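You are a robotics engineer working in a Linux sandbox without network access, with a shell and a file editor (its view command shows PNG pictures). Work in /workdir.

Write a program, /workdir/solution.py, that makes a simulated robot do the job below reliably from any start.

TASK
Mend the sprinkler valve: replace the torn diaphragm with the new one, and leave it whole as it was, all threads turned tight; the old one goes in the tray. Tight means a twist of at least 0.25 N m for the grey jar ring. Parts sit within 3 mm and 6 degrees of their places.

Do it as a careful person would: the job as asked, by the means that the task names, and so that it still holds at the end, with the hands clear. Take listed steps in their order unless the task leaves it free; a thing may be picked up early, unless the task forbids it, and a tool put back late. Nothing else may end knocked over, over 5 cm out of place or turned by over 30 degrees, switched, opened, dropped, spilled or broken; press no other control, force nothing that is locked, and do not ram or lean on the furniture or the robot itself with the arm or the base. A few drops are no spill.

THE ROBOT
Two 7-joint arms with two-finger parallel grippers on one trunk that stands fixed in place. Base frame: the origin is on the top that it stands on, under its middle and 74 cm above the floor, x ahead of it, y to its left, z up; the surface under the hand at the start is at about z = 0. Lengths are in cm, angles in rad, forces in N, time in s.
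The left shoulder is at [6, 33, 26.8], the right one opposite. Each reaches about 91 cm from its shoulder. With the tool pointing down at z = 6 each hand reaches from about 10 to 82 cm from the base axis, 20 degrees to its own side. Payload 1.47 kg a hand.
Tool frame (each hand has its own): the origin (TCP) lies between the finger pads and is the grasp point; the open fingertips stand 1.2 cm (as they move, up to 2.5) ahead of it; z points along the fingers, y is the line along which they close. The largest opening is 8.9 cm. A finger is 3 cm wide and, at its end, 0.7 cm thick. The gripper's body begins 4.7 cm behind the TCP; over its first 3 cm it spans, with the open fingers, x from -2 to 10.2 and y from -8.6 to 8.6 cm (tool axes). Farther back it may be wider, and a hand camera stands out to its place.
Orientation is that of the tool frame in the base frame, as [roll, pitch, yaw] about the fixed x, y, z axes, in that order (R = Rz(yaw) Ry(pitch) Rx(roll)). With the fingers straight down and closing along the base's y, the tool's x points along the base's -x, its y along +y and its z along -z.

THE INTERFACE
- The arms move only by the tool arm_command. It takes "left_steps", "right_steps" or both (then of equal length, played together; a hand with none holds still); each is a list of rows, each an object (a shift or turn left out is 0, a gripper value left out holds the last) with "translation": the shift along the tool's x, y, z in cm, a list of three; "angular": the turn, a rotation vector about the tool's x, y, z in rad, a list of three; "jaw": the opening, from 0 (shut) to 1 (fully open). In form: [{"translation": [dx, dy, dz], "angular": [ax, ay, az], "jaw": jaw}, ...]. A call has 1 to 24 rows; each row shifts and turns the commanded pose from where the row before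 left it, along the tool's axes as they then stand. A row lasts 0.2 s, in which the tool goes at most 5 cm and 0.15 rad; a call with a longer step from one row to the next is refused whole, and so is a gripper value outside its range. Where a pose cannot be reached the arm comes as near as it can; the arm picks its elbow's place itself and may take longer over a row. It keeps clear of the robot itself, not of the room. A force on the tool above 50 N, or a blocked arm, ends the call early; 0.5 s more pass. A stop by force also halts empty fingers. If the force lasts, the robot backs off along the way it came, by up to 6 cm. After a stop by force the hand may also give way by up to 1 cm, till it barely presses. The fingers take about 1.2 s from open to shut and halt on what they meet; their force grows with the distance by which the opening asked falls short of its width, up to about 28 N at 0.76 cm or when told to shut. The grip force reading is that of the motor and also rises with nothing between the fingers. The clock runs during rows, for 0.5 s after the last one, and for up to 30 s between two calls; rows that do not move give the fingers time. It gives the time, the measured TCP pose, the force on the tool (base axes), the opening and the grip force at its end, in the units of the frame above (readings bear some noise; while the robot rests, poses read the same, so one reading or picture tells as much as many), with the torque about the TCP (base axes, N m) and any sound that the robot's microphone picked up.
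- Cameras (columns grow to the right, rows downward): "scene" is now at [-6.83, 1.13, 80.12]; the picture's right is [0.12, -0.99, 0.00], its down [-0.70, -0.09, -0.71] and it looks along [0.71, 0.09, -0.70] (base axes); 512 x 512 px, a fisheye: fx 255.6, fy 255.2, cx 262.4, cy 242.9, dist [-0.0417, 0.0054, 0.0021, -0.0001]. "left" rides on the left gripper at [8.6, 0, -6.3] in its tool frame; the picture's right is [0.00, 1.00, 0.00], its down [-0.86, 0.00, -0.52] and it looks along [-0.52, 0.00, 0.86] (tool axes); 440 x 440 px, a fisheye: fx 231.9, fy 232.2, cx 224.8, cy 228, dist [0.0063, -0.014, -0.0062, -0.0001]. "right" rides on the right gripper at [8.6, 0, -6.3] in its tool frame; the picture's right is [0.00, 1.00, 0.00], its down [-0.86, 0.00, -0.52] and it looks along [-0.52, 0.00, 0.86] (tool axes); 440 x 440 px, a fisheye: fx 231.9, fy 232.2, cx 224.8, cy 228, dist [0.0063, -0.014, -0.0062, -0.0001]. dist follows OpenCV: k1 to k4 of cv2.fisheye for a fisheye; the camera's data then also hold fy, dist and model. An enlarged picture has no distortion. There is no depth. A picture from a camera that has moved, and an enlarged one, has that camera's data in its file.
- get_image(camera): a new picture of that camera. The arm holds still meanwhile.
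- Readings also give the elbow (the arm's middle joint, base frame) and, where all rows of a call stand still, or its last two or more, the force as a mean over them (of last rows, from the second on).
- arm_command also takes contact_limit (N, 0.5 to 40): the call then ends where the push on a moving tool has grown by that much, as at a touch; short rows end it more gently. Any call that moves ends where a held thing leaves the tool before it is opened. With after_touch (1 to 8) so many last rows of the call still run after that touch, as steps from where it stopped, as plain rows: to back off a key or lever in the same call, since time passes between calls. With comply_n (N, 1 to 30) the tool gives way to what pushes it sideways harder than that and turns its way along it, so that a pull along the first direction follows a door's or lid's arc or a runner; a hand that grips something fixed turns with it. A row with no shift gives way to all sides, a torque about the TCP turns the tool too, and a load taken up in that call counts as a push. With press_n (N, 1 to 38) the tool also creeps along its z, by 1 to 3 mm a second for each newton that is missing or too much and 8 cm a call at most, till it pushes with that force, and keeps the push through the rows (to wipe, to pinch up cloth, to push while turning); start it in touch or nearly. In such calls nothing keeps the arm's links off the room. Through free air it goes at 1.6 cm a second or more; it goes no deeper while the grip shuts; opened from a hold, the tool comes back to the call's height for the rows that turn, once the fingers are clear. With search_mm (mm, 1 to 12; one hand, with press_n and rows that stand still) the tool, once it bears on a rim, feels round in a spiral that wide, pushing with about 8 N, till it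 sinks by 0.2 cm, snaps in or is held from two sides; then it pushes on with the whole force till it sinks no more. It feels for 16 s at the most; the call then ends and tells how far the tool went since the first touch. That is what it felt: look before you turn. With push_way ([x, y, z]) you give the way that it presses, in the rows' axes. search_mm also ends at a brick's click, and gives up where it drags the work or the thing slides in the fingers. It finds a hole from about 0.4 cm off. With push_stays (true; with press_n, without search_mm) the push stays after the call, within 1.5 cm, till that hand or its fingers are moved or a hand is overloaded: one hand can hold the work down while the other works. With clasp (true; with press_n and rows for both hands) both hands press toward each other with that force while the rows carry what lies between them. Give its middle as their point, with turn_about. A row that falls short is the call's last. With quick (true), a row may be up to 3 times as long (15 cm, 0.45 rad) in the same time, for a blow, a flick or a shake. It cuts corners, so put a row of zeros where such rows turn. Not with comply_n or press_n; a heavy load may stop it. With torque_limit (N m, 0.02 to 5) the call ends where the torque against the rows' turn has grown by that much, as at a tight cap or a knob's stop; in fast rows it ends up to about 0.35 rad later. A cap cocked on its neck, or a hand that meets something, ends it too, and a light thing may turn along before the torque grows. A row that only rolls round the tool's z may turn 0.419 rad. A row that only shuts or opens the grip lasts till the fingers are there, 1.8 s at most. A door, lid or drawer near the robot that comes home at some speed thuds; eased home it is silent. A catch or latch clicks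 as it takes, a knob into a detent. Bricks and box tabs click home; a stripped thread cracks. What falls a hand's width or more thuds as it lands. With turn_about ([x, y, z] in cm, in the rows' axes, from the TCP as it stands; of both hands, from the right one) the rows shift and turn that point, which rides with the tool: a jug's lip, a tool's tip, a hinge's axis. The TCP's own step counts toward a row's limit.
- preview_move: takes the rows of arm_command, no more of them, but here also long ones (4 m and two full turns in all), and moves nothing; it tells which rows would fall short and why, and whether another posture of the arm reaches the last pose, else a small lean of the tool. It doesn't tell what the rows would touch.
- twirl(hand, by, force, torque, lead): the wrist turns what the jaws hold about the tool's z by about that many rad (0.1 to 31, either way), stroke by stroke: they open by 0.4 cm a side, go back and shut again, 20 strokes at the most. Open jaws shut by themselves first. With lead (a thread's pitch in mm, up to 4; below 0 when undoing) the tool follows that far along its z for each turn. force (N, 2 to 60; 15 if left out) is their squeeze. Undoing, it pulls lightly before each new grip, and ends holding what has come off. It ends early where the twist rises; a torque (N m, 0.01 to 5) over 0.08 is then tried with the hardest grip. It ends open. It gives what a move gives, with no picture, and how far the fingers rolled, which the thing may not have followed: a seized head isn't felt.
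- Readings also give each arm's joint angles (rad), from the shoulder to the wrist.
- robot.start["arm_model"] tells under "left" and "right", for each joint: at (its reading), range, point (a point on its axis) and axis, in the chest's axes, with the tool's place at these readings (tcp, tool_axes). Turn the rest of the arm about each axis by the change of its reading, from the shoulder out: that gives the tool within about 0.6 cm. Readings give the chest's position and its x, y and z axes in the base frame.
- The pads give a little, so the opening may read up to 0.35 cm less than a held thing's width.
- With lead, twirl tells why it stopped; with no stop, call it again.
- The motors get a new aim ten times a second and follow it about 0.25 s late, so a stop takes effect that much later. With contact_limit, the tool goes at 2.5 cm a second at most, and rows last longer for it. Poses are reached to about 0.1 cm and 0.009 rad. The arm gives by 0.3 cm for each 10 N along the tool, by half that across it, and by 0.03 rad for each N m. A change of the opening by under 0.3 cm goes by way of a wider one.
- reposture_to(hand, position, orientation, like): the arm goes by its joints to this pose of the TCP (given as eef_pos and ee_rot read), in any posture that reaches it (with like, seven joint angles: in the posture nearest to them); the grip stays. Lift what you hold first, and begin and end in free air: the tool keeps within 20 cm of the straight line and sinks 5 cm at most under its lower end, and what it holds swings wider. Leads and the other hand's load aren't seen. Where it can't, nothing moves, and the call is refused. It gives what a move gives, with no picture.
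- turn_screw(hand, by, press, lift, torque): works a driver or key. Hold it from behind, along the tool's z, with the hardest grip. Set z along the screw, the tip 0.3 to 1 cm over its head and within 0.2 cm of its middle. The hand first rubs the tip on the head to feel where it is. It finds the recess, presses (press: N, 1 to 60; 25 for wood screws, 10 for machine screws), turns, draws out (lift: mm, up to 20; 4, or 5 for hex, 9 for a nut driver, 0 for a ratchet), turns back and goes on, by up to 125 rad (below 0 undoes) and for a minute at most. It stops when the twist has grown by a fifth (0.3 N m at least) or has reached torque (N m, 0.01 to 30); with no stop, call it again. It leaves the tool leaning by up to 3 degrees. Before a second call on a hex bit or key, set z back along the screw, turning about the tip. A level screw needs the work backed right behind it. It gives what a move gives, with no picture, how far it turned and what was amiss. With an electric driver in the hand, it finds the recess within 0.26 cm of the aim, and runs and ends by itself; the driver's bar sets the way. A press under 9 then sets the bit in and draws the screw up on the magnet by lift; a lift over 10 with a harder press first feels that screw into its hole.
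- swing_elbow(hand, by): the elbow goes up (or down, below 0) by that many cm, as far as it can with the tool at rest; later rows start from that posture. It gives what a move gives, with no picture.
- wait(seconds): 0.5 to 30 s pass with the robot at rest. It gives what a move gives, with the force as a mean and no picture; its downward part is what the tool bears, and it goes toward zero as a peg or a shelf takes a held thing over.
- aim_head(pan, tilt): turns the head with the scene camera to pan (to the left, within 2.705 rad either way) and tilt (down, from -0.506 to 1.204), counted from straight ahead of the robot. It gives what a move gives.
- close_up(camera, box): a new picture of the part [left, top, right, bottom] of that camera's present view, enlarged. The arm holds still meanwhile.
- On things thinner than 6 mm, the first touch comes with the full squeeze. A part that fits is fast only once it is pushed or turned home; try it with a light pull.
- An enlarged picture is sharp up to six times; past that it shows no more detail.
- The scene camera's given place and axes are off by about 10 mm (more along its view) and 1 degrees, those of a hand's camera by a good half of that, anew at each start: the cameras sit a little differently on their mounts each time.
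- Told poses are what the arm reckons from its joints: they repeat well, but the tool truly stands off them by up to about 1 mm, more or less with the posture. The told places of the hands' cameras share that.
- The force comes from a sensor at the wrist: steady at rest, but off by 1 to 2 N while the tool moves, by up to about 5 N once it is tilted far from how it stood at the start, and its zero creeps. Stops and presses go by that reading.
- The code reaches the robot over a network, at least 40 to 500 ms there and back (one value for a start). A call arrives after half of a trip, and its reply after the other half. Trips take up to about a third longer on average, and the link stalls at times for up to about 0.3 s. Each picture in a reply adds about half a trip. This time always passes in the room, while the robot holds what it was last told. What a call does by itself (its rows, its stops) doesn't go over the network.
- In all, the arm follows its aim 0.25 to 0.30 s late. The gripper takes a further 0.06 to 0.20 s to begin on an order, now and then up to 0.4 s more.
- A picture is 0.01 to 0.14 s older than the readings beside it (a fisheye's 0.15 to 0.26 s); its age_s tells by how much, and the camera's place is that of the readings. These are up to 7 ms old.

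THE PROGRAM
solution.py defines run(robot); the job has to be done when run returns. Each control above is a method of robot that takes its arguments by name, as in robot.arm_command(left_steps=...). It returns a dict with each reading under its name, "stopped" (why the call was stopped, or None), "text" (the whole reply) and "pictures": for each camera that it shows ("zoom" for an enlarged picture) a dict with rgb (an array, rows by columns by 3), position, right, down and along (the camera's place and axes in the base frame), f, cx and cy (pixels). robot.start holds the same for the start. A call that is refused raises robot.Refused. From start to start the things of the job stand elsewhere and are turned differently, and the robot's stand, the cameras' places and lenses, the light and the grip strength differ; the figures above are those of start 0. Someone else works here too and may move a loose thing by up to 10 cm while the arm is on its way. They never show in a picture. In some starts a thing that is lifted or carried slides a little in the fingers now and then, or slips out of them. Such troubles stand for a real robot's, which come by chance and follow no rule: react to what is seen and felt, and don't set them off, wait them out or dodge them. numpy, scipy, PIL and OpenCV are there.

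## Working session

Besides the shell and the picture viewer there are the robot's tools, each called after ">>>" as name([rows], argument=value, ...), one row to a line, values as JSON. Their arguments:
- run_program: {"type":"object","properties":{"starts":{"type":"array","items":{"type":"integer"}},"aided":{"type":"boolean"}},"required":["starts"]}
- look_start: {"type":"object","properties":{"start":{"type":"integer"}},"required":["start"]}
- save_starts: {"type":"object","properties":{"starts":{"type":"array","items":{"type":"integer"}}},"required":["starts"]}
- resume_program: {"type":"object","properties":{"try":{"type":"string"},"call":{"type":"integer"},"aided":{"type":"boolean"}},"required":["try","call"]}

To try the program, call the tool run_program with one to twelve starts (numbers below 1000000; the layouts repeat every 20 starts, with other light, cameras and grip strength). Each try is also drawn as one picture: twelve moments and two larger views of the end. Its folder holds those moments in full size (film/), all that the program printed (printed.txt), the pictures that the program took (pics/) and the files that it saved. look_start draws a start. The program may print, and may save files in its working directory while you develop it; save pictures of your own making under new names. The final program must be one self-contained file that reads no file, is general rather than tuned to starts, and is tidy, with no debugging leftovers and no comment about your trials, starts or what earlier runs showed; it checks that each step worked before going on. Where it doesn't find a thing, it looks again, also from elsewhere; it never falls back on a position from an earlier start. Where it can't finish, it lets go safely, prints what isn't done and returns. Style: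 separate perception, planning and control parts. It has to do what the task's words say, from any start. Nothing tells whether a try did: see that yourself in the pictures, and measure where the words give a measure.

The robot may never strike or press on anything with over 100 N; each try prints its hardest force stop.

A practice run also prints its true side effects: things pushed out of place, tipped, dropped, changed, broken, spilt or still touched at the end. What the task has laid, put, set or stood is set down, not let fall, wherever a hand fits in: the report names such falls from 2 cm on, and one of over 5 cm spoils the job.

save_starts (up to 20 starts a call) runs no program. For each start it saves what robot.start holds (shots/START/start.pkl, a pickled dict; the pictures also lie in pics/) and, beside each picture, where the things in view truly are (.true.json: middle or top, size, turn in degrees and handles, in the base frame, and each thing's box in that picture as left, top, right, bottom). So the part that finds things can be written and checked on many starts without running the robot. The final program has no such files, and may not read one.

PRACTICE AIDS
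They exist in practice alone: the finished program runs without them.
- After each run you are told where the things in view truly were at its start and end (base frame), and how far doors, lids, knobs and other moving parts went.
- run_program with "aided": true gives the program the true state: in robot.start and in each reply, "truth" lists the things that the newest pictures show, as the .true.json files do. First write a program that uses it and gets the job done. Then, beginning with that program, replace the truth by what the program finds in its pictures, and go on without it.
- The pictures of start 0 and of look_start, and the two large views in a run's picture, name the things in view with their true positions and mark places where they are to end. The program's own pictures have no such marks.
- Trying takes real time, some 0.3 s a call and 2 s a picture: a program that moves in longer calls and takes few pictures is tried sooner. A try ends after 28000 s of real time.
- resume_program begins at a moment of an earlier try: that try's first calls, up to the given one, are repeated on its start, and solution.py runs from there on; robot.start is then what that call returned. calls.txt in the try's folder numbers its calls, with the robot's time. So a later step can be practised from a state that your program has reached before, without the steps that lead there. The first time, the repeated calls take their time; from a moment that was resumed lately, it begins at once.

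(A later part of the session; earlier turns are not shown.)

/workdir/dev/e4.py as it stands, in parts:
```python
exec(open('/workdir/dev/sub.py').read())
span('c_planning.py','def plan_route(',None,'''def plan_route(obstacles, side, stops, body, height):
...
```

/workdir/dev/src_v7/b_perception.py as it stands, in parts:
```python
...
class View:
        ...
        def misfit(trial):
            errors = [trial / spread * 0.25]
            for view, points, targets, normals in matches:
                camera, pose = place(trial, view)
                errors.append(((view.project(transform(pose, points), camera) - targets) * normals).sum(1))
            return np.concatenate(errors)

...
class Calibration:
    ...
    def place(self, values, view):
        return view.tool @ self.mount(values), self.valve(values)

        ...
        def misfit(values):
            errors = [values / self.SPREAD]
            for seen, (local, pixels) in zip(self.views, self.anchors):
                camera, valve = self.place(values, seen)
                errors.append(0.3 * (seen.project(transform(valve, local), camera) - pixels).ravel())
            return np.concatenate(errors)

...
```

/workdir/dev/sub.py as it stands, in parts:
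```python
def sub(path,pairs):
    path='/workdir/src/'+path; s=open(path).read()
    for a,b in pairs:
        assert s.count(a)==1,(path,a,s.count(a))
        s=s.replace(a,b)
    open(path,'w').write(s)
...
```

```bash
cd /workdir && cat src/b_perception.py
```

```text
# ======================================================================================
# Perception
# ======================================================================================

EDGE_CONTRAST = 0.04    # the gradient of log colour at which an edge counts half
PROPPED = 0.3           # how much an edge under a part typically tips it
SEEN = {RING: 0.53, BONNET: 0.53, SPRING: 0.47, TORN: 0.45, NEW: 0.45}     # the least support for a sighting

Sighting = namedtuple('Sighting', 'pose support')


def camera_pose(picture):
    return frame(picture['position'], np.c_[picture['right'], picture['down'], picture['along']])


def direction_bins(normals, count):
    return np.round(np.arctan2(normals[:, 1], normals[:, 0]) * count / np.pi).astype(int) % count


class View:
    """An enlarged (pinhole) picture with its camera's pose and, for a hand camera, the hand's."""

    def __init__(self, picture, camera, tool=None, gap=MAX_GAP):
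        self.rgb, self.f = picture['rgb'], picture['f']
        self.centre = np.array([picture['cx'], picture['cy']])
        self.camera, self.tool = camera, tool
        self.screens = [] if tool is None else [(Fingers(gap), tool)]
        colour = cv2.GaussianBlur(np.log(self.rgb.astype(np.float32) + 14), (0, 0), 1.1)
        grey = colour.mean(2, keepdims=True)
        colour = grey + 2.5 * (colour - grey)
        self.gradients = [cv2.Sobel(colour, cv2.CV_32F, dx, 1 - dx, scale=1 / 8) for dx in (1, 0)]
        self.oriented = None

    def reduced(self, factor):
        """The same view with fewer pixels."""
        rgb = cv2.resize(self.rgb, None, fx=factor, fy=factor, interpolation=cv2.INTER_AREA)
        cx, cy = (self.centre + 0.5) * factor - 0.5
        view = View({'rgb': rgb, 'f': self.f * factor, 'cx': cx, 'cy': cy}, self.camera)
        view.screens = self.screens
        return view

    def project(self, points, camera=None):
        local = transform(inverse(self.camera if camera is None else camera), points)
        return self.centre + self.f * local[..., :2] / np.maximum(local[..., 2:], 1e-3)

    def shows(self, pixels):
        return ((pixels > 4) & (pixels < np.array(self.rgb.shape[1::-1]) - 5)).all(-1)

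    def scale(self, point):
        """Pixels per cm at a point."""
        return self.f / transform(inverse(self.camera), point)[2]

    def in_sight(self, points, screens, eye):
        """Which points are hidden neither by the fingers nor by any of some placed shapes close to them."""
        rays = (eye - points) / np.linalg.norm(eye - points, axis=1, keepdims=True)
        steps = np.r_[np.arange(0.06, 1, 0.08), np.arange(1, 8, 0.15)]
        path = points[:, None] + rays[:, None] * steps[:, None]
        return ~np.any([screen.contains(transform(inverse(where), path)).any(1)
                        for screen, where in [*screens, *self.screens]], axis=0)

    def outline(self, shape, pose, screens=(), camera=None):
        """The visible edge points of a placed shape, with their pixels and normals."""
        camera = self.camera if camera is None else camera
        eye = camera[:3, 3]
        points, tangents = shape.edges(transform(inverse(pose), eye))
        placed = transform(pose, points)
        pixels = self.project(placed, camera)
        seen = self.shows(pixels) & self.in_sight(placed, [(shape, pose), *screens], eye)
        along = self.project(transform(pose, points + 0.01 * tangents), camera) - pixels
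        along /= np.linalg.norm(along, axis=1, keepdims=True) + 1e-9
        return points[seen], pixels[seen], np.c_[-along[:, 1], along[:, 0]][seen]

    def screened(self, points, screens=()):
        """Which points the fingers, or what they hold, hide."""
        rays = points - self.camera[:3, 3]
        rays = rays / np.linalg.norm(rays, axis=-1, keepdims=True)
        hidden = np.zeros(points.shape[:-1], bool)
        for distance in np.arange(6, 16, 0.25):
            for screen, where in [*screens, *self.screens]:
                hidden |= screen.contains(transform(inverse(where), self.camera[:3, 3] + distance * rays))
        return ndimage.binary_dilation(hidden, iterations=3)

    @staticmethod
    def edge_strength(gx, gy, nx, ny):
        across = np.linalg.norm(gx * nx + gy * ny, axis=-1)
        return np.maximum(0, across - np.linalg.norm(gy * nx - gx * ny, axis=-1))

    def nearest_edges(self, pixels, normals, reach):
        """For each pixel, how far along its normal the likeliest edge lies, and that edge's weight."""
        steps = np.arange(-np.ceil(1.5 * reach) - 1, np.ceil(1.5 * reach) + 1.1, 0.5)
        probes = (pixels[:, None] + steps[:, None] * normals[:, None]).astype(np.float32)
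        gx, gy = (cv2.remap(g, probes, None, cv2.INTER_LINEAR) for g in self.gradients)
        strength = self.edge_strength(gx, gy, normals[:, 0, None, None], normals[:, 1, None, None])
        before, here, after = strength[:, :-2], strength[:, 1:-1], strength[:, 2:]
        weight = ((here >= before) & (here > after)) * here / (here + EDGE_CONTRAST)
        best = np.arange(len(pixels)), (weight * np.exp(-0.5 * (steps[1:-1] / reach) ** 2)).argmax(1)
        bend = np.minimum(before[best] - 2 * here[best] + after[best], -1e-9)
        return steps[1:-1][best[1]] + 0.5 * np.clip(0.5 * (before[best] - after[best]) / bend, -0.5, 0.5), weight[best]

    def support(self, shape, pose, screens=()):
        """The share of a placed shape's visible edges that the picture bears out; all directions count alike."""
        _, pixels, normals = self.outline(shape, pose, screens)
        if len(pixels) < 20:
            return 0.0
        offsets, weights = self.nearest_edges(pixels, normals, 1.0)
        found = np.minimum(1, weights / 0.3) * (np.abs(offsets) < 1.2)
        bins = direction_bins(normals, 4)
        return float(np.mean(np.bincount(bins, found, 4) / np.maximum(8, np.bincount(bins, minlength=4))))

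    def best_shift(self, pixels, normals, reach):
        """The shift of an outline, within `reach` pixels, that covers the most edges; and how well."""
        margin = 200
        if self.oriented is None:
            self.oriented = []
            for a in np.arange(8, dtype=np.float32) * np.float32(np.pi / 8):
                strength = self.edge_strength(*self.gradients, np.cos(a), np.sin(a))
                strength = cv2.dilate(strength / (strength + EDGE_CONTRAST), np.ones((3, 3), np.uint8))
                self.oriented.append(np.pad(strength, margin))
        reach = 2 * int(min(reach, margin) / 2)
        votes = np.zeros((reach + 1, reach + 1), np.float32)
        for (u, v), k in zip(np.round(pixels).astype(int) + margin, direction_bins(normals, 8)):
            votes += self.oriented[k][v - reach:v + reach + 1:2, u - reach:u + reach + 1:2]
        row, column = np.unravel_index(votes.argmax(), votes.shape)
        return 2 * np.array([column, row]) - reach, votes.max() / max(len(pixels), 40)

    def colours(self, points):
        """Masks of mat, wood, red and blue at a grid of points, and of those that are in the picture.

        Colours are taken relative to the mat's, which carries the cast of the light and of the camera.
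        """
        pixels = self.project(points).astype(np.float32)
        rgb = cv2.remap(cv2.GaussianBlur(self.rgb, (0, 0), 0.8), pixels, None, cv2.INTER_LINEAR)
        red, green, blue = np.moveaxis(np.log(rgb.astype(np.float32) + 6), -1, 0)
        shown = self.shows(pixels)
        over_red, over_blue = green - red, green - blue
        greenish = shown & (over_red + over_blue > 0.2) & (np.abs(over_red - over_blue) < 0.4)
        tint = [np.median(c[greenish]) if greenish.sum() > 50 else 0.2 for c in (over_red, over_blue)]
        redder, bluer = tint[0] - over_red, tint[1] - over_blue
        return {'shown': shown,
                'mat': shown & (redder + bluer < 0.52 * sum(tint)) & (np.abs(redder - bluer) < 0.22),
                'wood': shown & (redder > 0.2) & (redder < 0.6) & (bluer < 0.02),
                'red': shown & (redder > 0.42) & (bluer > -0.02),
                'blue': shown & (bluer > 0.45) & (redder < 0.1)}


def fit_edges(shape, views, place, spread, values=None, reaches=(5, 3, 2, 1.5), screens=()):
    """Adjusts some values till a shape's edges lie on those of the views.

    place(values, view) gives the poses of the camera and of the shape; `spread` is how far
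    each value is expected to be from zero.
    """
    values = np.zeros(len(spread)) if values is None else values
    for reach in reaches:
        matches = []
        for view in views:
            camera, pose = place(values, view)
            points, pixels, normals = view.outline(shape, pose, screens, camera)
            if len(points):
                offsets, weights = view.nearest_edges(pixels, normals, reach)
                matches.append((view, points, pixels + offsets[:, None] * normals, weights[:, None] * normals))

        def misfit(trial):
            errors = [trial / spread * 0.25]
            for view, points, targets, normals in matches:
                camera, pose = place(trial, view)
                errors.append(((view.project(transform(pose, points), camera) - targets) * normals).sum(1))
            return np.concatenate(errors)

        values = least_squares(misfit, values, x_scale=spread, loss='cauchy', f_scale=reach / 4, max_nfev=12).x
    return values


def slide_onto(view, shape, pose, reach, screens=()):
    """A pose moved level by up to `reach` to where its outline covers the most edges; and how well."""
    points, pixels, normals = view.outline(shape, pose, screens)
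    if len(points) < 20:
        return pose, 0.0
    middle = transform(pose, points.mean(0))
    shift, votes = view.best_shift(pixels, normals, reach * view.scale(middle))
    ray = view.camera[:3, :3] @ np.r_[(view.project(middle) + shift - view.centre) / view.f, 1]
    eye = view.camera[:3, 3]
    return shifted(pose, *(eye + ray * (middle[2] - eye[2]) / ray[2] - middle)), votes


LEVEL = np.array([0.5, 0.5, 1e-4, 1e-5, 1e-5, 1.0])     # spreads for a thing that stands on a known surface
FREE = np.array([0.5, 0.5, 0.5, 0.15, 0.15, 1.0])


def refine(views, shape, pose, spread=LEVEL, screens=(), reaches=(5, 3, 2, 1.5), axes=np.eye(3)):
    """The pose near the given one that fits the views best.

    `spread` is how far it may shift along the three `axes`, tip about its own x and y, and spin about its own z.
    """
    spin = 1.0 if isinstance(shape, (Coil, Plate)) else 0.0

    def moved(values):
        return frame(pose[:3, 3] + axes @ values[:3], pose[:3, :3] @ turn(*values[3:5]) @ turn(z=spin * values[5]))

    found = moved(fit_edges(shape, views, lambda values, view: (view.camera, moved(values)),
                            np.array(spread, float), None, reaches, screens))
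    return Sighting(found, np.mean([view.support(shape, found, screens) for view in views]))


def locate(view, shape, guesses, reach, spread=LEVEL, screens=(), spins=8):
    """Looks for a shape within `reach` of any of the guessed poses."""
    if isinstance(shape, Coil):
        guesses = [guess @ frame(axes=turn(z=a)) for guess in guesses for a in np.arange(spins) * 2 * np.pi / spins]
    tries = sorted((slide_onto(view, shape, guess, reach, screens) for guess in guesses), key=lambda t: -t[1])
    sightings = []
    for pose, _ in tries[:3]:
        pose = slide_onto(view, shape, pose, 0.4, screens)[0]
        sightings.append(refine([view], shape, pose, spread, screens))
    return max(sightings, key=lambda sighting: sighting.support)


def locate_tumbled(view, part, point, reach, screens):
    """Looks within `reach` of a point on a surface for a part; gives a sighting for each way it can lie."""
    shape = part.shape
    coarse = view.reduced(min(1.0, 45 / (np.hypot(shape.radius, shape.height / 2) * view.scale(point))))
    propped = [rest + extra for rest in part.rests for extra in (-PROPPED, PROPPED) if 0 < rest + extra < np.pi]
    for lean in (*part.rests, *propped):
        guesses = [resting(shape, turn(z=yaw) @ turn(y=lean), point)
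                   for yaw in np.arange(0, 2 * np.pi, 0.26 / max(np.sin(lean), 0.04))]
        spread = [0.5, 0.5, 1e-4, 0.15 * np.sin(lean) + 1e-5, 0.15 if lean in propped else 1e-5, 1.0]
        rough = locate(coarse, shape, guesses, reach, spread, screens, spins=2).pose
        yield locate(view, shape, [rough], 0.4, FREE, screens)


def best_placed(view, shape, poses, screens):
    """That of some poses whose outline covers the most edges."""
    return max(poses, key=lambda pose: view.best_shift(*view.outline(shape, pose, screens)[1:], 2)[1])


def triangulate(first, second, shape, pose, screens):
    """Takes a pose seen in one view along its line of sight to where a second view bears it out, and fits both."""
    ray = middle_of(shape, pose) - first.camera[:3, 3]
    slides = [shifted(pose, *ray / np.linalg.norm(ray) * depth) for depth in np.arange(-2.5, 2.5, 0.1)]
    return refine([first, second], shape, best_placed(second, shape, slides, screens), FREE, screens, (8, 5, 3, 2, 1.5))


def grounded(view, shape, pose, floor):
    """A sighted pose slid along the line of sight onto a surface, where it is close to lying on that."""
    ray = middle_of(shape, pose) - view.camera[:3, 3]
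    drop = floor - bottom_of(shape, pose)
    if abs(drop) > 0.45:
        return pose
    pose = shifted(pose, *ray * drop / ray[2])
    return frame([*middle_of(shape, pose)[:2], floor]) if lean_of(pose) < 0.1 else pose


def track_held(view, shape, expected, screens):
    """Finds a held shape, which may have slid along the fingers or been pushed askew."""
    axes = view.tool[:3, :3]
    slides = [shifted(expected, *axes[:, 2] * depth) for depth in np.arange(-1.0, SLIDE, 0.05)]
    likeliest = best_placed(view, shape, slides, screens)
    slid = refine([view], shape, likeliest, [1e-4, 0.1, 0.5, 1e-5, 1e-5, 1], screens, axes=axes)
    middle = frame([0, 0, shape.height / 2])
    tipped = [slid.pose @ middle @ frame(axes=turn(*slid.pose[:3, :3].T @ axes[:, 1] * a)) @ inverse(middle)
              for a in (0, -0.15, 0.15, -0.3, 0.3)]
    askew = locate(view, shape, tipped, 1.0, FREE, screens, spins=1)
    return askew if askew.support > slid.support + 0.05 else slid


class Calibration:
    """Finds a hand camera's mount and the valve's axis together, from views of the valve."""
    SPREAD = np.array([0.7, 0.7, 0.7, 0.012, 0.012, 0.012, 2.0, 2.0])

    def __init__(self, shape, guess):
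        self.shape, self.guess = shape, guess
        self.values = np.zeros(8)
        self.views, self.anchors = [], []

    def mount(self, values=None):
        values = self.values if values is None else values
        return NOMINAL_MOUNT @ frame(values[:3], turn(*values[3:6]))

    def valve(self, values=None):
        return shifted(self.guess, *(self.values if values is None else values)[6:])

    def place(self, values, view):
        return view.tool @ self.mount(values), self.valve(values)

    def add(self, view, reach):
        """Takes in a view in which the valve may be up to `reach` off its expected place."""
        view.camera = self.place(self.values, view)[0]
        tries = [slide_onto(view, self.shape, shifted(self.valve(), z=z), reach) for z in (-1, 0, 1)]
        pose = slide_onto(view, self.shape, max(tries, key=lambda t: t[1])[0], 0.5)[0]
        pose = refine([view], self.shape, pose, [0.5, 0.5, 1, 0.02, 0.02, 1], reaches=(6, 4, 3, 2)).pose
        if view.support(self.shape, pose) < 0.4:
            return False
        points = view.outline(self.shape, pose)[0][::10]
        self.views.append(view)
        self.anchors.append((points, view.project(transform(pose, points))))

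        def misfit(values):
            errors = [values / self.SPREAD]
            for seen, (local, pixels) in zip(self.views, self.anchors):
                camera, valve = self.place(values, seen)
                errors.append(0.3 * (seen.project(transform(valve, local), camera) - pixels).ravel())
            return np.concatenate(errors)

        self.values = least_squares(misfit, self.values, x_scale=self.SPREAD).x
        return True

    def finish(self):
        """Fits all views at once and gives the support of each."""
        self.values = fit_edges(self.shape, self.views, self.place, self.SPREAD, self.values, (4, 3, 2, 1.5))
        for view in self.views:
            view.camera = self.place(self.values, view)[0]
        return [view.support(self.shape, self.valve()) for view in self.views]


def mount_as_told(looks):
    """The hand camera's mount that its pictures' data imply, from pairs of the tool's reading and the camera's pose.

    The two also differ by a small level shift, which is fitted along.
    """
    mounts = np.array([inverse(tool) @ camera for tool, camera in looks])
    system = np.vstack([np.c_[np.eye(3), tool[:2, :3].T] for tool, _ in looks] + [0.25 * np.eye(5)[3:]])
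    place = np.linalg.lstsq(system, np.r_[mounts[:, :3, 3].ravel(), 0, 0], rcond=None)[0][:3]
    return frame(place, Rotation.from_matrix(mounts[:, :3, :3]).mean().as_matrix())


def inside_box(points, pose, size, margin=0.0):
    """Which points lie over a level rectangle."""
    local = np.abs((points[..., :2] - pose[:2, 3]) @ pose[:2, :2])
    return (local[..., 0] < size[0] / 2 + margin) & (local[..., 1] < size[1] / 2 + margin)


def find_rectangle(points, filled, edged, size):
    """The pose of the rectangle that best fits a top-down grid of evidence, and a score up to 1.

    `filled` is 1 where the thing's colour shows, -1 where it doesn't and 0 where that is unknown;
    `edged` is the same for the colour that is wanted just inside the rectangle's border.
    """
    cell = points[1, 0, 0] - points[0, 0, 0]
    half = int((np.hypot(*size[:2]) / 2 + 1.5) / cell)
    patch = lattice(*[np.arange(-half, half + 1) * cell] * 2)

    def best_at(angle):
        pose = frame(axes=turn(z=angle))
        core, body, around = (inside_box(patch, pose, size, m).astype(np.float32) for m in (-1.2, 0, 1.2))
        layers = [(filled, body), (edged, body - core), (-filled, around - body)]
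        scores = sum(cv2.filter2D(image.astype(np.float32), -1, kernel / kernel.sum(), borderType=cv2.BORDER_CONSTANT)
                     for image, kernel in layers) / 3
        peak = np.unravel_index(scores.argmax(), scores.shape)
        return float(scores[peak]), angle, points[peak][:2]

    _, angle, _ = max((best_at(a) for a in np.radians(np.arange(0, 180, 6))), key=lambda t: t[0])
    score, angle, middle = max((best_at(angle + a) for a in np.radians(np.arange(-4, 5))), key=lambda t: t[0])
    return Sighting(frame([*middle, 0], turn(z=angle)), score)


def find_boards(view, points):
    """The three likeliest poses of the valve's board, the best first."""
    colours = view.colours(points + [0, 0, BOARD[2]])
    filled, edged = colours['shown'] - 2.0 * colours['mat'], 2.0 * colours['wood'] - colours['shown']
    for _ in range(3):
        board = find_rectangle(points, filled, edged, BOARD).pose
        yield board
        taken = inside_box(points, board, BOARD, 1.0)
        filled[taken] = edged[taken] = -1


def find_tray(view, points, hidden=False):
    low, high = view.colours(points), view.colours(points + [0, 0, TRAY[2]])
    red = (2.0 * (low['red'] & high['red']) - (low['shown'] & high['shown'])) * ~np.asarray(hidden)
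    return find_rectangle(points, red, red, TRAY)


def patch_around(pose, half, cell):
    """A top-down grid of points on the mat."""
    steps = np.arange(-half, half + cell / 2, cell)
    return lattice(pose[0, 3] + steps, pose[1, 3] + steps, [0.0])[:, :, 0]


def is_recognised(views, part, sighting, screens, expected=True):
    """Whether a sighting is good enough; a diaphragm's plate and stem must have their colour too.

    More is asked of one that was not `expected` there: a clearer colour, or very good edges where that is hidden.
    """
    if sighting.support < SEEN[part] or part not in (NEW, TORN):
        return sighting.support >= SEEN[part]
    points = transform(sighting.pose, COLOURED)
    hues = []
    for view in views:
        pixels = view.project(points)
        seen = view.shows(pixels) & view.in_sight(points, [(part.shape, sighting.pose), *screens], view.camera[:3, 3])
        red, _, blue = cv2.remap(view.rgb, pixels[None].astype(np.float32), None, cv2.INTER_LINEAR)[0].T + 6.0
        hues += list((blue / red if part is NEW else red / blue)[seen])
    if len(hues) < 12:
        return expected or sighting.support > 0.62
    return np.percentile(hues, 70) > (1.3 if expected else 1.6)


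def blobs(points, mask, smallest, largest):
    """The middles of a top-down mask's patches whose areas lie within the given bounds."""
    area = (points[1, 0, 0] - points[0, 0, 0]) ** 2
    labels, count = ndimage.label(mask, np.ones((3, 3)))
    patches = (points[labels == k] for k in range(1, count + 1))
    return [frame(patch.mean(0)) for patch in patches if smallest <= len(patch) * area <= largest]
```

```bash
cd /workdir && python - <<'EOF'
exec(open('dev/sub.py').read())
sub('b_perception.py', [("def misfit(trial):","def misfit(candidate):"),("errors = [trial / spread","errors = [candidate / spread"),("place(trial, view)","place(candidate, view)")])
EOF
rm -rf dev/src_v7; cp -r src dev/src_v7; sh dev/build.sh final; cp solution.py dev/final_v7.py; md5sum solution.py
```

```text
1914 solution.py
efab4f2bdc6d0563ec18a8edeccefbef  solution.py
```

>>> run_program(starts=[212,213,214,215,216,217,218,219,220,221,222,223])

```text
start 212: the program ran to its end; ended at 639 s after 364 calls; force stops 0; side effects: none; picture: runs/050_start212/film.png
truly, at the start (base frame, cm): new diaphragm middle [23.7, -4.3, 1.6], turned -105.0 degrees; green valve bonnet middle [32.5, 16.0, 11.1], turned -90.0 degrees; grey jar ring middle [32.5, 16.0, 8.7], turned -90.0 degrees; scrap tray top [36.7, -4.0, 0.4], turned -144.0 degrees; valve leaflet middle [58.7, 2.1, 13.3], turned -91.0 degrees; tray middle [36.7, -4.0, 1.2], turned -144.0 degrees; orange grommet middle [38.0, -20.0, 1.9], turned -90.0 degrees; saddle washer middle [32.5, -20.0, 1.7], turned -90.0 degrees; saddle washer middle [27.0, -20.0, 1.7], turned -90.0 degrees; washer board middle [32.5, -20.0, 0.8], turned -90.0 degrees
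truly, at the end (base frame, cm): new diaphragm middle [32.5, 16.0, 8.7], turned -73.0 degrees; green valve bonnet middle [32.5, 16.0, 11.1], turned -91.0 degrees; grey jar ring middle [32.5, 16.0, 8.7], turned -82.0 degrees; torn diaphragm middle [36.7, -4.1, 2.0], turned -108.0 degrees; scrap tray top [36.7, -4.0, 0.4], turned -144.0 degrees; saddle leaflet middle [60.9, -49.0, 13.3], turned -90.0 degrees; drilled pipe middle [42.6, -49.0, 2.5], turned -90.0 degrees; pipe rest middle [42.5, -49.0, 1.1], turned -90.0 degrees; saddle outlet middle [27.5, -68.0, 2.2], turned -90.0 degrees
The valve is mended and the torn diaphragm is in the tray.

start 213: the program ran to its end; ended at 708 s after 406 calls; force stops 0; side effects: none; picture: runs/050_start213/film.png
truly, at the start (base frame, cm): new diaphragm middle [24.1, -4.0, 1.6], turned -27.0 degrees; green valve bonnet middle [32.5, 6.0, 11.1], turned -90.0 degrees; grey jar ring middle [32.5, 6.0, 8.7], turned -90.0 degrees; scrap tray top [38.0, -17.5, 0.4], turned -90.0 degrees; valve leaflet middle [59.0, -2.0, 13.3], turned -81.0 degrees; tray middle [38.0, -17.5, 1.2], turned -90.0 degrees; orange grommet middle [38.0, -30.0, 1.9], turned -90.0 degrees; saddle washer middle [32.5, -30.0, 1.7], turned -90.0 degrees; saddle washer middle [27.0, -30.0, 1.7], turned -90.0 degrees; washer board middle [32.5, -30.0, 0.8], turned -90.0 degrees
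truly, at the end (base frame, cm): new diaphragm middle [32.5, 6.0, 8.7], turned -37.0 degrees; green valve bonnet middle [32.5, 6.0, 11.1], turned -90.0 degrees; grey jar ring middle [32.5, 6.0, 8.7], turned -81.0 degrees; torn diaphragm middle [38.0, -17.7, 2.0], turned -45.0 degrees; scrap tray top [38.0, -17.5, 0.4], turned -90.0 degrees; drilled pipe middle [42.6, -59.0, 2.5], turned -90.0 degrees; saddle leaflet middle [60.9, -59.0, 13.3], turned -90.0 degrees; pipe rest middle [42.5, -59.0, 1.1], turned -90.0 degrees; saddle bolt middle [38.5, -43.0, 1.5], turned -90.0 degrees; saddle bolt middle [38.5, -37.5, 1.5], turned -90.0 degrees; lower saddle half middle [27.5, -39.5, 1.0], turned -90.0 degrees; orange grommet middle [38.0, -30.0, 1.9], turned -90.0 degrees; saddle washer middle [32.5, -30.0, 1.7], turned -90.0 degrees
The valve is mended and the torn diaphragm is in the tray.

start 214: the program ran to its end; ended at 588 s after 395 calls; force stops 0; side effects: none; picture: runs/050_start214/film.png
truly, at the start (base frame, cm): new diaphragm middle [20.6, 5.8, 1.6], turned 32.0 degrees; green valve bonnet middle [27.5, 11.0, 11.1], turned -90.0 degrees; grey jar ring middle [27.5, 11.0, 8.7], turned -90.0 degrees; scrap tray top [33.0, -12.5, 0.4], turned -90.0 degrees; tray middle [33.0, -12.5, 1.2], turned -90.0 degrees; valve leaflet middle [48.8, 18.0, 13.3], turned -95.0 degrees; orange grommet middle [33.0, -25.0, 1.9], turned -90.0 degrees; saddle washer middle [27.5, -25.0, 1.7], turned -90.0 degrees; washer board middle [27.5, -25.0, 0.8], turned -90.0 degrees; saddle washer middle [22.0, -25.0, 1.7], turned -90.0 degrees; saddle bolt middle [33.5, -32.5, 1.5], turned -90.0 degrees; saddle bolt middle [33.5, -38.0, 1.5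], turned -90.0 degrees; lower saddle half middle [22.5, -34.5, 1.0], turned -90.0 degrees
truly, at the end (base frame, cm): new diaphragm middle [27.5, 10.9, 8.7], turned 162.0 degrees; green valve bonnet middle [27.5, 11.0, 11.1], turned 8.0 degrees; grey jar ring middle [27.5, 11.0, 8.7], turned -92.0 degrees; torn diaphragm middle [33.4, -12.6, 2.0], turned -46.0 degrees; scrap tray top [33.0, -12.5, 0.4], turned -90.0 degrees; saddle leaflet middle [55.9, -54.0, 13.3], turned -90.0 degrees; drilled pipe middle [37.6, -54.0, 2.5], turned -90.0 degrees; pipe rest middle [37.5, -54.0, 1.1], turned -90.0 degrees; saddle bolt middle [33.5, -38.0, 1.5], turned -90.0 degrees; saddle bolt middle [33.5, -32.5, 1.5], turned -90.0 degrees; saddle outlet middle [22.5, -73.0, 2.2], turned -90.0 degrees; lower saddle half middle [22.5, -34.5, 1.0], turned -90.0 degrees
The valve is mended and the torn diaphragm is in the tray.

start 215: the program ran to its end; ended at 629 s after 370 calls; force stops 0; side effects: none; picture: runs/050_start215/film.png
truly, at the start (base frame, cm): new diaphragm middle [12.7, -0.7, 1.6], turned 118.0 degrees; green valve bonnet middle [27.5, 11.0, 11.1], turned -90.0 degrees; grey jar ring middle [27.5, 11.0, 8.7], turned -90.0 degrees; scrap tray top [27.3, -7.6, 0.4], turned -164.0 degrees; valve leaflet middle [46.4, 17.6, 13.3], turned -87.0 degrees; tray middle [27.3, -7.6, 1.2], turned -164.0 degrees; orange grommet middle [33.0, -25.0, 1.9], turned -90.0 degrees; saddle washer middle [27.5, -25.0, 1.7], turned -90.0 degrees; washer board middle [27.5, -25.0, 0.8], turned -90.0 degrees; saddle washer middle [22.0, -25.0, 1.7], turned -90.0 degrees; saddle bolt middle [33.5, -32.5, 1.5], turned -90.0 degrees
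truly, at the end (base frame, cm): new diaphragm middle [27.5, 10.9, 8.7], turned 109.0 degrees; green valve bonnet middle [27.5, 11.0, 11.1], turned -90.0 degrees; grey jar ring middle [27.5, 11.0, 8.7], turned -80.0 degrees; torn diaphragm middle [27.5, -7.5, 2.0], turned -120.0 degrees; scrap tray top [27.3, -7.6, 0.4], turned -164.0 degrees; saddle leaflet middle [55.9, -54.0, 13.3], turned -90.0 degrees; drilled pipe middle [37.6, -54.0, 2.5], turned -90.0 degrees; pipe rest middle [37.5, -54.0, 1.1], turned -90.0 degrees; saddle bolt middle [33.5, -38.0, 1.5], turned -90.0 degrees; saddle bolt middle [33.5, -32.5, 1.5], turned -90.0 degrees
The valve is mended and the torn diaphragm is in the tray.

start 216: the program ran to its end; ended at 502 s after 361 calls; force stops 0; side effects: none; picture: runs/050_start216/film.png
truly, at the start (base frame, cm): new diaphragm middle [6.9, -12.4, 1.6], turned 36.0 degrees; green valve bonnet middle [22.5, 6.0, 11.1], turned -90.0 degrees; grey jar ring middle [22.5, 6.0, 8.7], turned -90.0 degrees; scrap tray top [27.5, -15.4, 0.4], turned -117.0 degrees; valve leaflet middle [50.3, 0.2, 13.3], turned -95.0 degrees; orange grommet middle [28.0, -30.0, 1.9], turned -90.0 degrees; tray middle [27.5, -15.4, 1.2], turned -117.0 degrees; saddle washer middle [22.5, -30.0, 1.7], turned -90.0 degrees; washer board middle [22.5, -30.0, 0.8], turned -90.0 degrees; saddle bolt middle [28.5, -37.5, 1.5], turned -90.0 degrees; saddle washer middle [17.0, -30.0, 1.7], turned -90.0 degrees
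truly, at the end (base frame, cm): new diaphragm middle [22.5, 5.9, 8.7], turned 22.0 degrees; green valve bonnet middle [22.5, 6.0, 11.1], turned -92.0 degrees; grey jar ring middle [22.5, 6.0, 8.7], turned 33.0 degrees; torn diaphragm middle [27.6, -15.5, 2.0], turned -55.0 degrees; scrap tray top [27.5, -15.4, 0.4], turned -117.0 degrees; saddle leaflet middle [50.9, -59.0, 13.3], turned -90.0 degrees; drilled pipe middle [32.6, -59.0, 2.5], turned -90.0 degrees; pipe rest middle [32.5, -59.0, 1.1], turned -90.0 degrees; saddle bolt middle [28.5, -43.0, 1.5], turned -90.0 degrees; saddle bolt middle [28.5, -37.5, 1.5], turned -90.0 degrees
The valve is mended and the torn diaphragm is in the tray.

start 217: the program ran to its end; ended at 666 s after 392 calls; force stops 0; side effects: none; picture: runs/050_start217/film.png
truly, at the start (base frame, cm): new diaphragm middle [21.4, -8.7, 1.6], turned -7.0 degrees; green valve bonnet middle [32.5, 6.0, 11.1], turned -90.0 degrees; grey jar ring middle [32.5, 6.0, 8.7], turned -90.0 degrees; scrap tray top [38.0, -17.5, 0.4], turned -90.0 degrees; valve leaflet middle [52.3, 11.6, 13.3], turned -90.0 degrees; tray middle [38.0, -17.5, 1.2], turned -90.0 degrees; orange grommet middle [38.0, -30.0, 1.9], turned -90.0 degrees; saddle washer middle [32.5, -30.0, 1.7], turned -90.0 degrees; saddle washer middle [27.0, -30.0, 1.7], turned -90.0 degrees; washer board middle [32.5, -30.0, 0.8], turned -90.0 degrees; saddle bolt middle [38.5, -37.5, 1.5], turned -90.0 degrees; lower saddle half middle [27.5, -39.5, 1.0], turned -90.0 degrees; saddle bolt middle [38.5, -43.0, 1.5], turned -90.0 degrees
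truly, at the end (base frame, cm): new diaphragm middle [32.5, 6.0, 8.7], turned 17.0 degrees; green valve bonnet middle [32.5, 6.0, 11.1], turned -90.0 degrees; grey jar ring middle [32.5, 6.0, 8.7], turned 31.0 degrees; torn diaphragm middle [38.2, -17.5, 2.0], turned -35.0 degrees; scrap tray top [38.0, -17.5, 0.4], turned -90.0 degrees; drilled pipe middle [42.6, -59.0, 2.5], turned -90.0 degrees; saddle leaflet middle [60.9, -59.0, 13.3], turned -90.0 degrees; pipe rest middle [42.5, -59.0, 1.1], turned -90.0 degrees; saddle bolt middle [38.5, -43.0, 1.5], turned -90.0 degrees; saddle bolt middle [38.5, -37.5, 1.5], turned -90.0 degrees; lower saddle half middle [27.5, -39.5, 1.0], turned -90.0 degrees; orange grommet middle [38.0, -30.0, 1.9], turned -90.0 degrees; saddle washer middle [32.5, -30.0, 1.7], turned -90.0 degrees; washer board middle [32.5, -30.0, 0.8], turned -90.0 degrees; saddle washer middle [27.0, -30.0, 1.7], turned -90.0 degrees; saddle outlet middle [27.5, -78.0, 2.2], turned -90.0 degrees
The valve is mended and the torn diaphragm is in the tray.

start 218: the program ran to its end; ended at 596 s after 370 calls; force stops 0; side effects: none; picture: runs/050_start218/film.png
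truly, at the start (base frame, cm): new diaphragm middle [11.2, -2.3, 1.6], turned -122.0 degrees; green valve bonnet middle [27.5, 11.0, 11.1], turned -90.0 degrees; grey jar ring middle [27.5, 11.0, 8.7], turned -90.0 degrees; scrap tray top [25.0, -15.1, 0.4], turned 91.0 degrees; valve leaflet middle [47.2, 16.8, 13.3], turned -86.0 degrees; orange grommet middle [33.0, -25.0, 1.9], turned -90.0 degrees; tray middle [25.0, -15.1, 1.2], turned 91.0 degrees; saddle washer middle [27.5, -25.0, 1.7], turned -90.0 degrees
truly, at the end (base frame, cm): new diaphragm middle [27.5, 11.0, 8.7], turned -143.0 degrees; green valve bonnet middle [27.5, 11.0, 11.1], turned -90.0 degrees; grey jar ring middle [27.5, 11.0, 8.7], turned -82.0 degrees; torn diaphragm middle [25.2, -15.1, 2.0], turned -41.0 degrees; scrap tray top [25.0, -15.1, 0.4], turned 91.0 degrees; saddle leaflet middle [55.9, -54.0, 13.3], turned -90.0 degrees; drilled pipe middle [37.6, -54.0, 2.5], turned -90.0 degrees; pipe rest middle [37.5, -54.0, 1.1], turned -90.0 degrees; saddle bolt middle [33.5, -38.0, 1.5], turned -90.0 degrees; saddle bolt middle [33.5, -32.5, 1.5], turned -90.0 degrees; saddle outlet middle [22.5, -73.0, 2.2], turned -90.0 degrees; lower saddle half middle [22.5, -34.5, 1.0], turned -90.0 degrees
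The valve is mended and the torn diaphragm is in the tray.

start 219: the program ran to its end; ended at 573 s after 357 calls; force stops 0; side effects: none; picture: runs/050_start219/film.png
truly, at the start (base frame, cm): new diaphragm middle [11.7, 3.1, 1.6], turned -30.0 degrees; green valve bonnet middle [27.5, 16.0, 11.1], turned -90.0 degrees; grey jar ring middle [27.5, 16.0, 8.7], turned -90.0 degrees; scrap tray top [33.0, -7.5, 0.4], turned -90.0 degrees; valve leaflet middle [54.7, 15.0, 13.3], turned -98.0 degrees; tray middle [33.0, -7.5, 1.2], turned -90.0 degrees; orange grommet middle [33.0, -20.0, 1.9], turned -90.0 degrees; saddle washer middle [27.5, -20.0, 1.7], turned -90.0 degrees; saddle washer middle [22.0, -20.0, 1.7], turned -90.0 degrees; washer board middle [27.5, -20.0, 0.8], turned -90.0 degrees
truly, at the end (base frame, cm): new diaphragm middle [27.5, 16.0, 8.7], turned -61.0 degrees; green valve bonnet middle [27.5, 16.0, 11.1], turned -91.0 degrees; grey jar ring middle [27.5, 16.0, 8.7], turned -77.0 degrees; torn diaphragm middle [33.1, -7.5, 2.0], turned -50.0 degrees; scrap tray top [33.0, -7.5, 0.4], turned -90.0 degrees; saddle leaflet middle [55.9, -49.0, 13.3], turned -90.0 degrees; drilled pipe middle [37.6, -49.0, 2.5], turned -90.0 degrees; pipe rest middle [37.5, -49.0, 1.1], turned -90.0 degrees; saddle bolt middle [33.5, -33.0, 1.5], turned -90.0 degrees; saddle outlet middle [22.5, -68.0, 2.2], turned -90.0 degrees
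The valve is mended and the torn diaphragm is in the tray.

start 220: the program ran to its end; ended at 582 s after 410 calls; force stops 0; side effects: none; picture: runs/050_start220/film.png
truly, at the start (base frame, cm): new diaphragm middle [17.5, 2.5, 1.6], turned 87.0 degrees; green valve bonnet middle [27.5, 11.0, 11.1], turned -90.0 degrees; grey jar ring middle [27.5, 11.0, 8.7], turned -90.0 degrees; scrap tray top [33.0, -12.5, 0.4], turned -90.0 degrees; valve leaflet middle [53.7, 2.7, 13.3], turned -91.0 degrees; tray middle [33.0, -12.5, 1.2], turned -90.0 degrees; orange grommet middle [33.0, -25.0, 1.9], turned -90.0 degrees; saddle washer middle [27.5, -25.0, 1.7], turned -90.0 degrees; saddle washer middle [22.0, -25.0, 1.7], turned -90.0 degrees; washer board middle [27.5, -25.0, 0.8], turned -90.0 degrees
truly, at the end (base frame, cm): new diaphragm middle [27.6, 11.0, 8.7], turned 111.0 degrees; green valve bonnet middle [27.5, 11.0, 11.1], turned -90.0 degrees; grey jar ring middle [27.5, 11.0, 8.7], turned 70.0 degrees; torn diaphragm middle [33.1, -12.6, 2.0], turned -46.0 degrees; scrap tray top [33.0, -12.5, 0.4], turned -90.0 degrees; saddle leaflet middle [55.9, -54.0, 13.3], turned -90.0 degrees; drilled pipe middle [37.6, -54.0, 2.5], turned -90.0 degrees; pipe rest middle [37.5, -54.0, 1.1], turned -90.0 degrees; saddle bolt middle [33.5, -38.0, 1.5], turned -90.0 degrees; saddle bolt middle [33.5, -32.5, 1.5], turned -90.0 degrees
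The valve is mended and the torn diaphragm is in the tray.

start 221: the program ran to its end; ended at 561 s after 372 calls; force stops 0; side effects: none; picture: runs/050_start221/film.png
truly, at the start (base frame, cm): new diaphragm middle [12.1, -5.1, 1.6], turned -21.0 degrees; green valve bonnet middle [32.5, 11.0, 11.1], turned -90.0 degrees; grey jar ring middle [32.5, 11.0, 8.7], turned -90.0 degrees; scrap tray top [34.1, -15.8, 0.4], turned 171.0 degrees; valve leaflet middle [51.7, 12.9, 13.3], turned -93.0 degrees; tray middle [34.1, -15.8, 1.2], turned 171.0 degrees; orange grommet middle [38.0, -25.0, 1.9], turned -90.0 degrees; saddle washer middle [32.5, -25.0, 1.7], turned -90.0 degrees; washer board middle [32.5, -25.0, 0.8], turned -90.0 degrees; saddle washer middle [27.0, -25.0, 1.7], turned -90.0 degrees; saddle bolt middle [38.5, -32.5, 1.5], turned -90.0 degrees; lower saddle half middle [27.5, -34.5, 1.0], turned -90.0 degrees; saddle bolt middle [38.5, -38.0, 1.5], turned -90.0 degrees
truly, at the end (base frame, cm): new diaphragm middle [32.5, 11.0, 8.7], turned 20.0 degrees; green valve bonnet middle [32.5, 11.0, 11.1], turned -91.0 degrees; grey jar ring middle [32.5, 11.0, 8.7], turned 92.0 degrees; torn diaphragm middle [34.1, -16.1, 2.0], turned -140.0 degrees; scrap tray top [34.1, -15.8, 0.4], turned 171.0 degrees; drilled pipe middle [42.6, -54.0, 2.5], turned -90.0 degrees; saddle leaflet middle [60.9, -54.0, 13.3], turned -90.0 degrees; pipe rest middle [42.5, -54.0, 1.1], turned -90.0 degrees; saddle bolt middle [38.5, -38.0, 1.5], turned -90.0 degrees; saddle bolt middle [38.5, -32.5, 1.5], turned -90.0 degrees; saddle outlet middle [27.5, -73.0, 2.2], turned -90.0 degrees; lower saddle half middle [27.5, -34.5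, 1.0], turned -90.0 degrees; orange grommet middle [38.0, -25.0, 1.9], turned -90.0 degrees
The valve is mended and the torn diaphragm is in the tray.

start 222: the program ran to its end; ended at 568 s after 370 calls; force stops 0; side effects: none; picture: runs/050_start222/film.png
truly, at the start (base frame, cm): new diaphragm middle [8.5, 6.3, 1.6], turned 159.0 degrees; green valve bonnet middle [27.5, 16.0, 11.1], turned -90.0 degrees; grey jar ring middle [27.5, 16.0, 8.7], turned -90.0 degrees; scrap tray top [17.5, -6.9, 0.4], turned 148.0 degrees; valve leaflet middle [46.4, 21.7, 13.3], turned -80.0 degrees; orange grommet middle [33.0, -20.0, 1.9], turned -90.0 degrees; tray middle [17.5, -6.9, 1.2], turned 148.0 degrees; saddle washer middle [27.5, -20.0, 1.7], turned -90.0 degrees; washer board middle [27.5, -20.0, 0.8], turned -90.0 degrees; saddle washer middle [22.0, -20.0, 1.7], turned -90.0 degrees
truly, at the end (base frame, cm): new diaphragm middle [27.5, 16.0, 8.7], turned 90.0 degrees; green valve bonnet middle [27.5, 16.0, 11.1], turned -91.0 degrees; grey jar ring middle [27.5, 16.0, 8.7], turned -75.0 degrees; torn diaphragm middle [17.5, -7.0, 2.0], turned -169.0 degrees; scrap tray top [17.5, -6.9, 0.4], turned 148.0 degrees; saddle leaflet middle [55.9, -49.0, 13.3], turned -90.0 degrees; drilled pipe middle [37.6, -49.0, 2.5], turned -90.0 degrees; pipe rest middle [37.5, -49.0, 1.1], turned -90.0 degrees; saddle bolt middle [33.5, -33.0, 1.5], turned -90.0 degrees; saddle outlet middle [22.5, -68.0, 2.2], turned -90.0 degrees; valve leaflet middle [46.4, 21.7, 13.3], turned -80.0 degrees; saddle bolt middle [33.5, -27.5, 1.5], turned -90.0 degrees
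The valve is mended and the torn diaphragm is in the tray.

start 223: the program ran to its end; ended at 511 s after 361 calls; force stops 0; side effects: none; picture: runs/050_start223/film.png
truly, at the start (base frame, cm): new diaphragm middle [18.6, 4.7, 1.6], turned 42.0 degrees; green valve bonnet middle [27.5, 16.0, 11.1], turned -90.0 degrees; grey jar ring middle [27.5, 16.0, 8.7], turned -90.0 degrees; scrap tray top [33.0, -7.5, 0.4], turned -90.0 degrees; valve leaflet middle [54.7, 20.3, 13.3], turned -85.0 degrees; tray middle [33.0, -7.5, 1.2], turned -90.0 degrees; orange grommet middle [33.0, -20.0, 1.9], turned -90.0 degrees; saddle washer middle [27.5, -20.0, 1.7], turned -90.0 degrees; washer board middle [27.5, -20.0, 0.8], turned -90.0 degrees
truly, at the end (base frame, cm): new diaphragm middle [27.5, 16.0, 8.7], turned 41.0 degrees; green valve bonnet middle [27.5, 16.0, 11.1], turned -91.0 degrees; grey jar ring middle [27.5, 16.0, 8.7], turned -79.0 degrees; torn diaphragm middle [32.9, -7.4, 2.0], turned -50.0 degrees; scrap tray top [33.0, -7.5, 0.4], turned -90.0 degrees; saddle leaflet middle [55.9, -49.0, 13.3], turned -90.0 degrees; drilled pipe middle [37.6, -49.0, 2.5], turned -90.0 degrees; pipe rest middle [37.5, -49.0, 1.1], turned -90.0 degrees; saddle bolt middle [33.5, -33.0, 1.5], turned -90.0 degrees; saddle outlet middle [22.5, -68.0, 2.2], turned -90.0 degrees
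The valve is mended and the torn diaphragm is in the tray.
```

View /workdir/runs/050_start214/film.png

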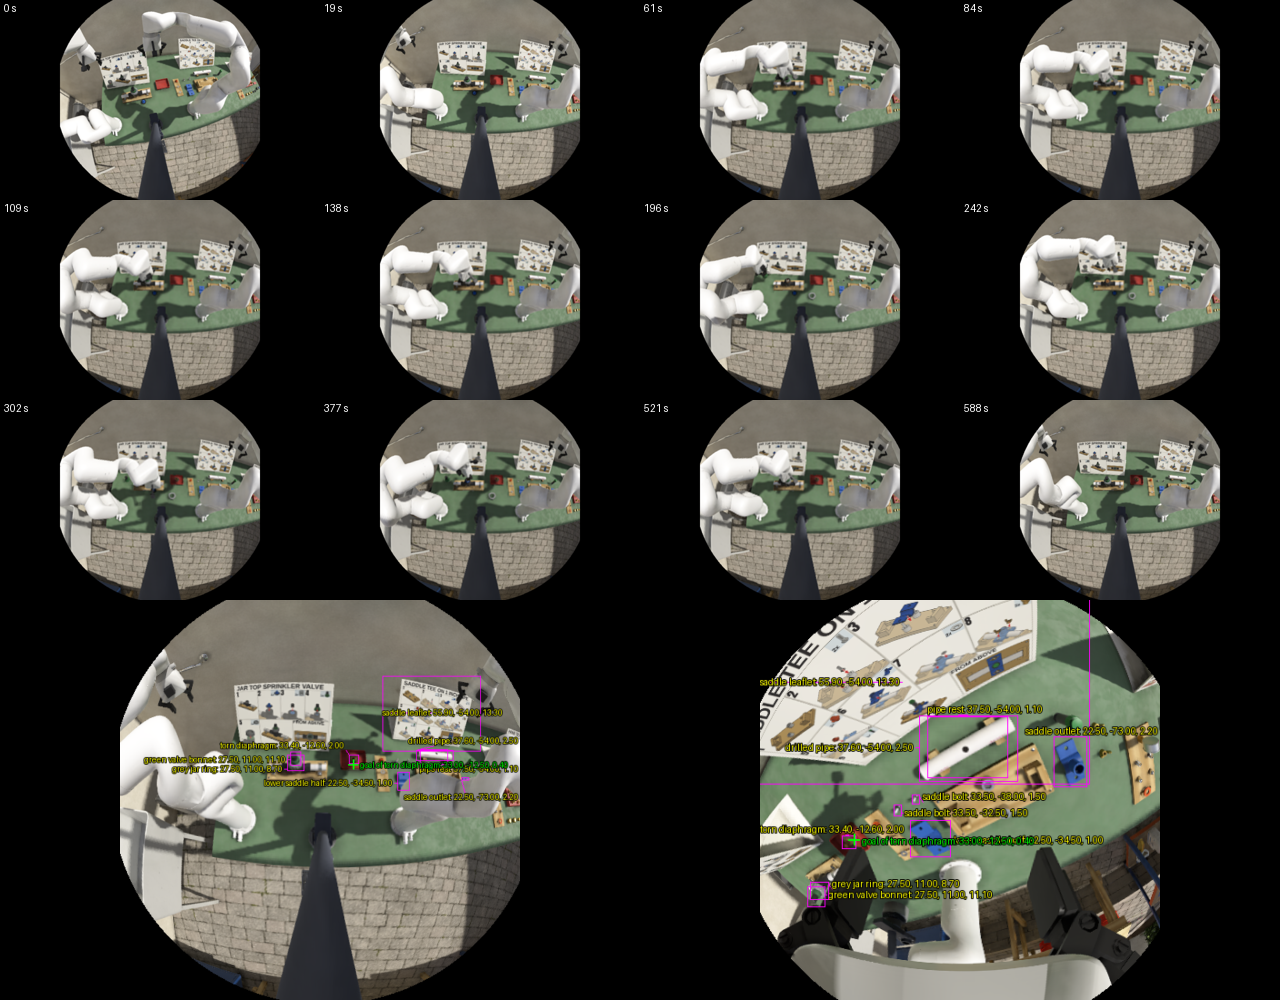

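```bash
cd /workdir && cat dev/sheet.py; ls runs/050_start214 runs/050_start214/film; ls runs/050_start214/pics | grep -c png; for s in 212 213 214 215 216 217 218 219 220 221 222 223; do echo $s $(ls runs/050_start$s/pics | grep -c png) $(wc -l < runs/050_start$s/printed.txt); done; head -5 runs/050_start214/calls.txt
```

```text
import sys,glob,os
from PIL import Image, ImageDraw
run=sys.argv[1]; a,b=int(sys.argv[2]),int(sys.argv[3]); S=int(sys.argv[4]) if len(sys.argv)>4 else 240
fs=[f for f in sorted(glob.glob(f'runs/{run}/pics/*_zoom.png')) if a<=int(os.path.basename(f)[:3])<=b]
n=len(fs); C=max(1,1440//S); R=(n+C-1)//C
im=Image.new('RGB',(C*S,R*S))
for k,f in enumerate(fs):
    t=Image.open(f).convert('RGB').resize((S,S),Image.LANCZOS); ImageDraw.Draw(t).text((3,3),os.path.basename(f)[:3],fill=(255,255,0))
    im.paste(t,((k%C)*S,(k//C)*S))
im.save('pics/a.png')
runs/050_start214:
calls.txt
film
film.png
pics
printed.txt
solution.py

runs/050_start214/film:
00_0s.png
01_19s.png
02_61s.png
03_84s.png
04_109s.png
05_138s.png
06_196s.png
07_242s.png
08_302s.png
09_377s.png
10_521s.png
11_588s.png
58
212 54 1
213 60 1
214 58 1
215 54 1
216 54 1
217 59 1
218 54 1
219 54 1
220 60 1
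221 54 1
222 54 1
223 54 1
1 1.4 s wait
2 6.8 s arm_command
3 8.2 s arm_command
4 9.0 s arm_command
5 14.5 s arm_command
```

```bash
cd /workdir && ls runs/050_start214/pics | grep zoom.png | tr '\n' ' '; python dev/sheet.py 050_start214 0 999 160
```

```text
012_zoom.png 014_zoom.png 021_zoom.png 027_zoom.png 034_zoom.png 040_zoom.png 046_zoom.png 124_zoom.png 133_zoom.png 142_zoom.png 150_zoom.png 158_zoom.png 167_zoom.png 174_zoom.png 182_zoom.png 191_zoom.png 198_zoom.png 203_zoom.png 211_zoom.png 216_zoom.png 217_zoom.png 224_zoom.png 228_zoom.png 231_zoom.png 240_zoom.png 244_zoom.png 260_zoom.png 267_zoom.png 271_zoom.png 274_zoom.png 283_zoom.png 287_zoom.png 294_zoom.png 301_zoom.png 307_zoom.png 308_zoom.png 313_zoom.png 320_zoom.png 324_zoom.png 327_zoom.png 336_zoom.png 340_zoom.png 347_zoom.png 354_zoom.png 358_zoom.png 361_zoom.png 369_zoom.png 374_zoom.png 382_zoom.png 420_zoom.png 431_zoom.png 437_zoom.png 438_zoom.png 
```

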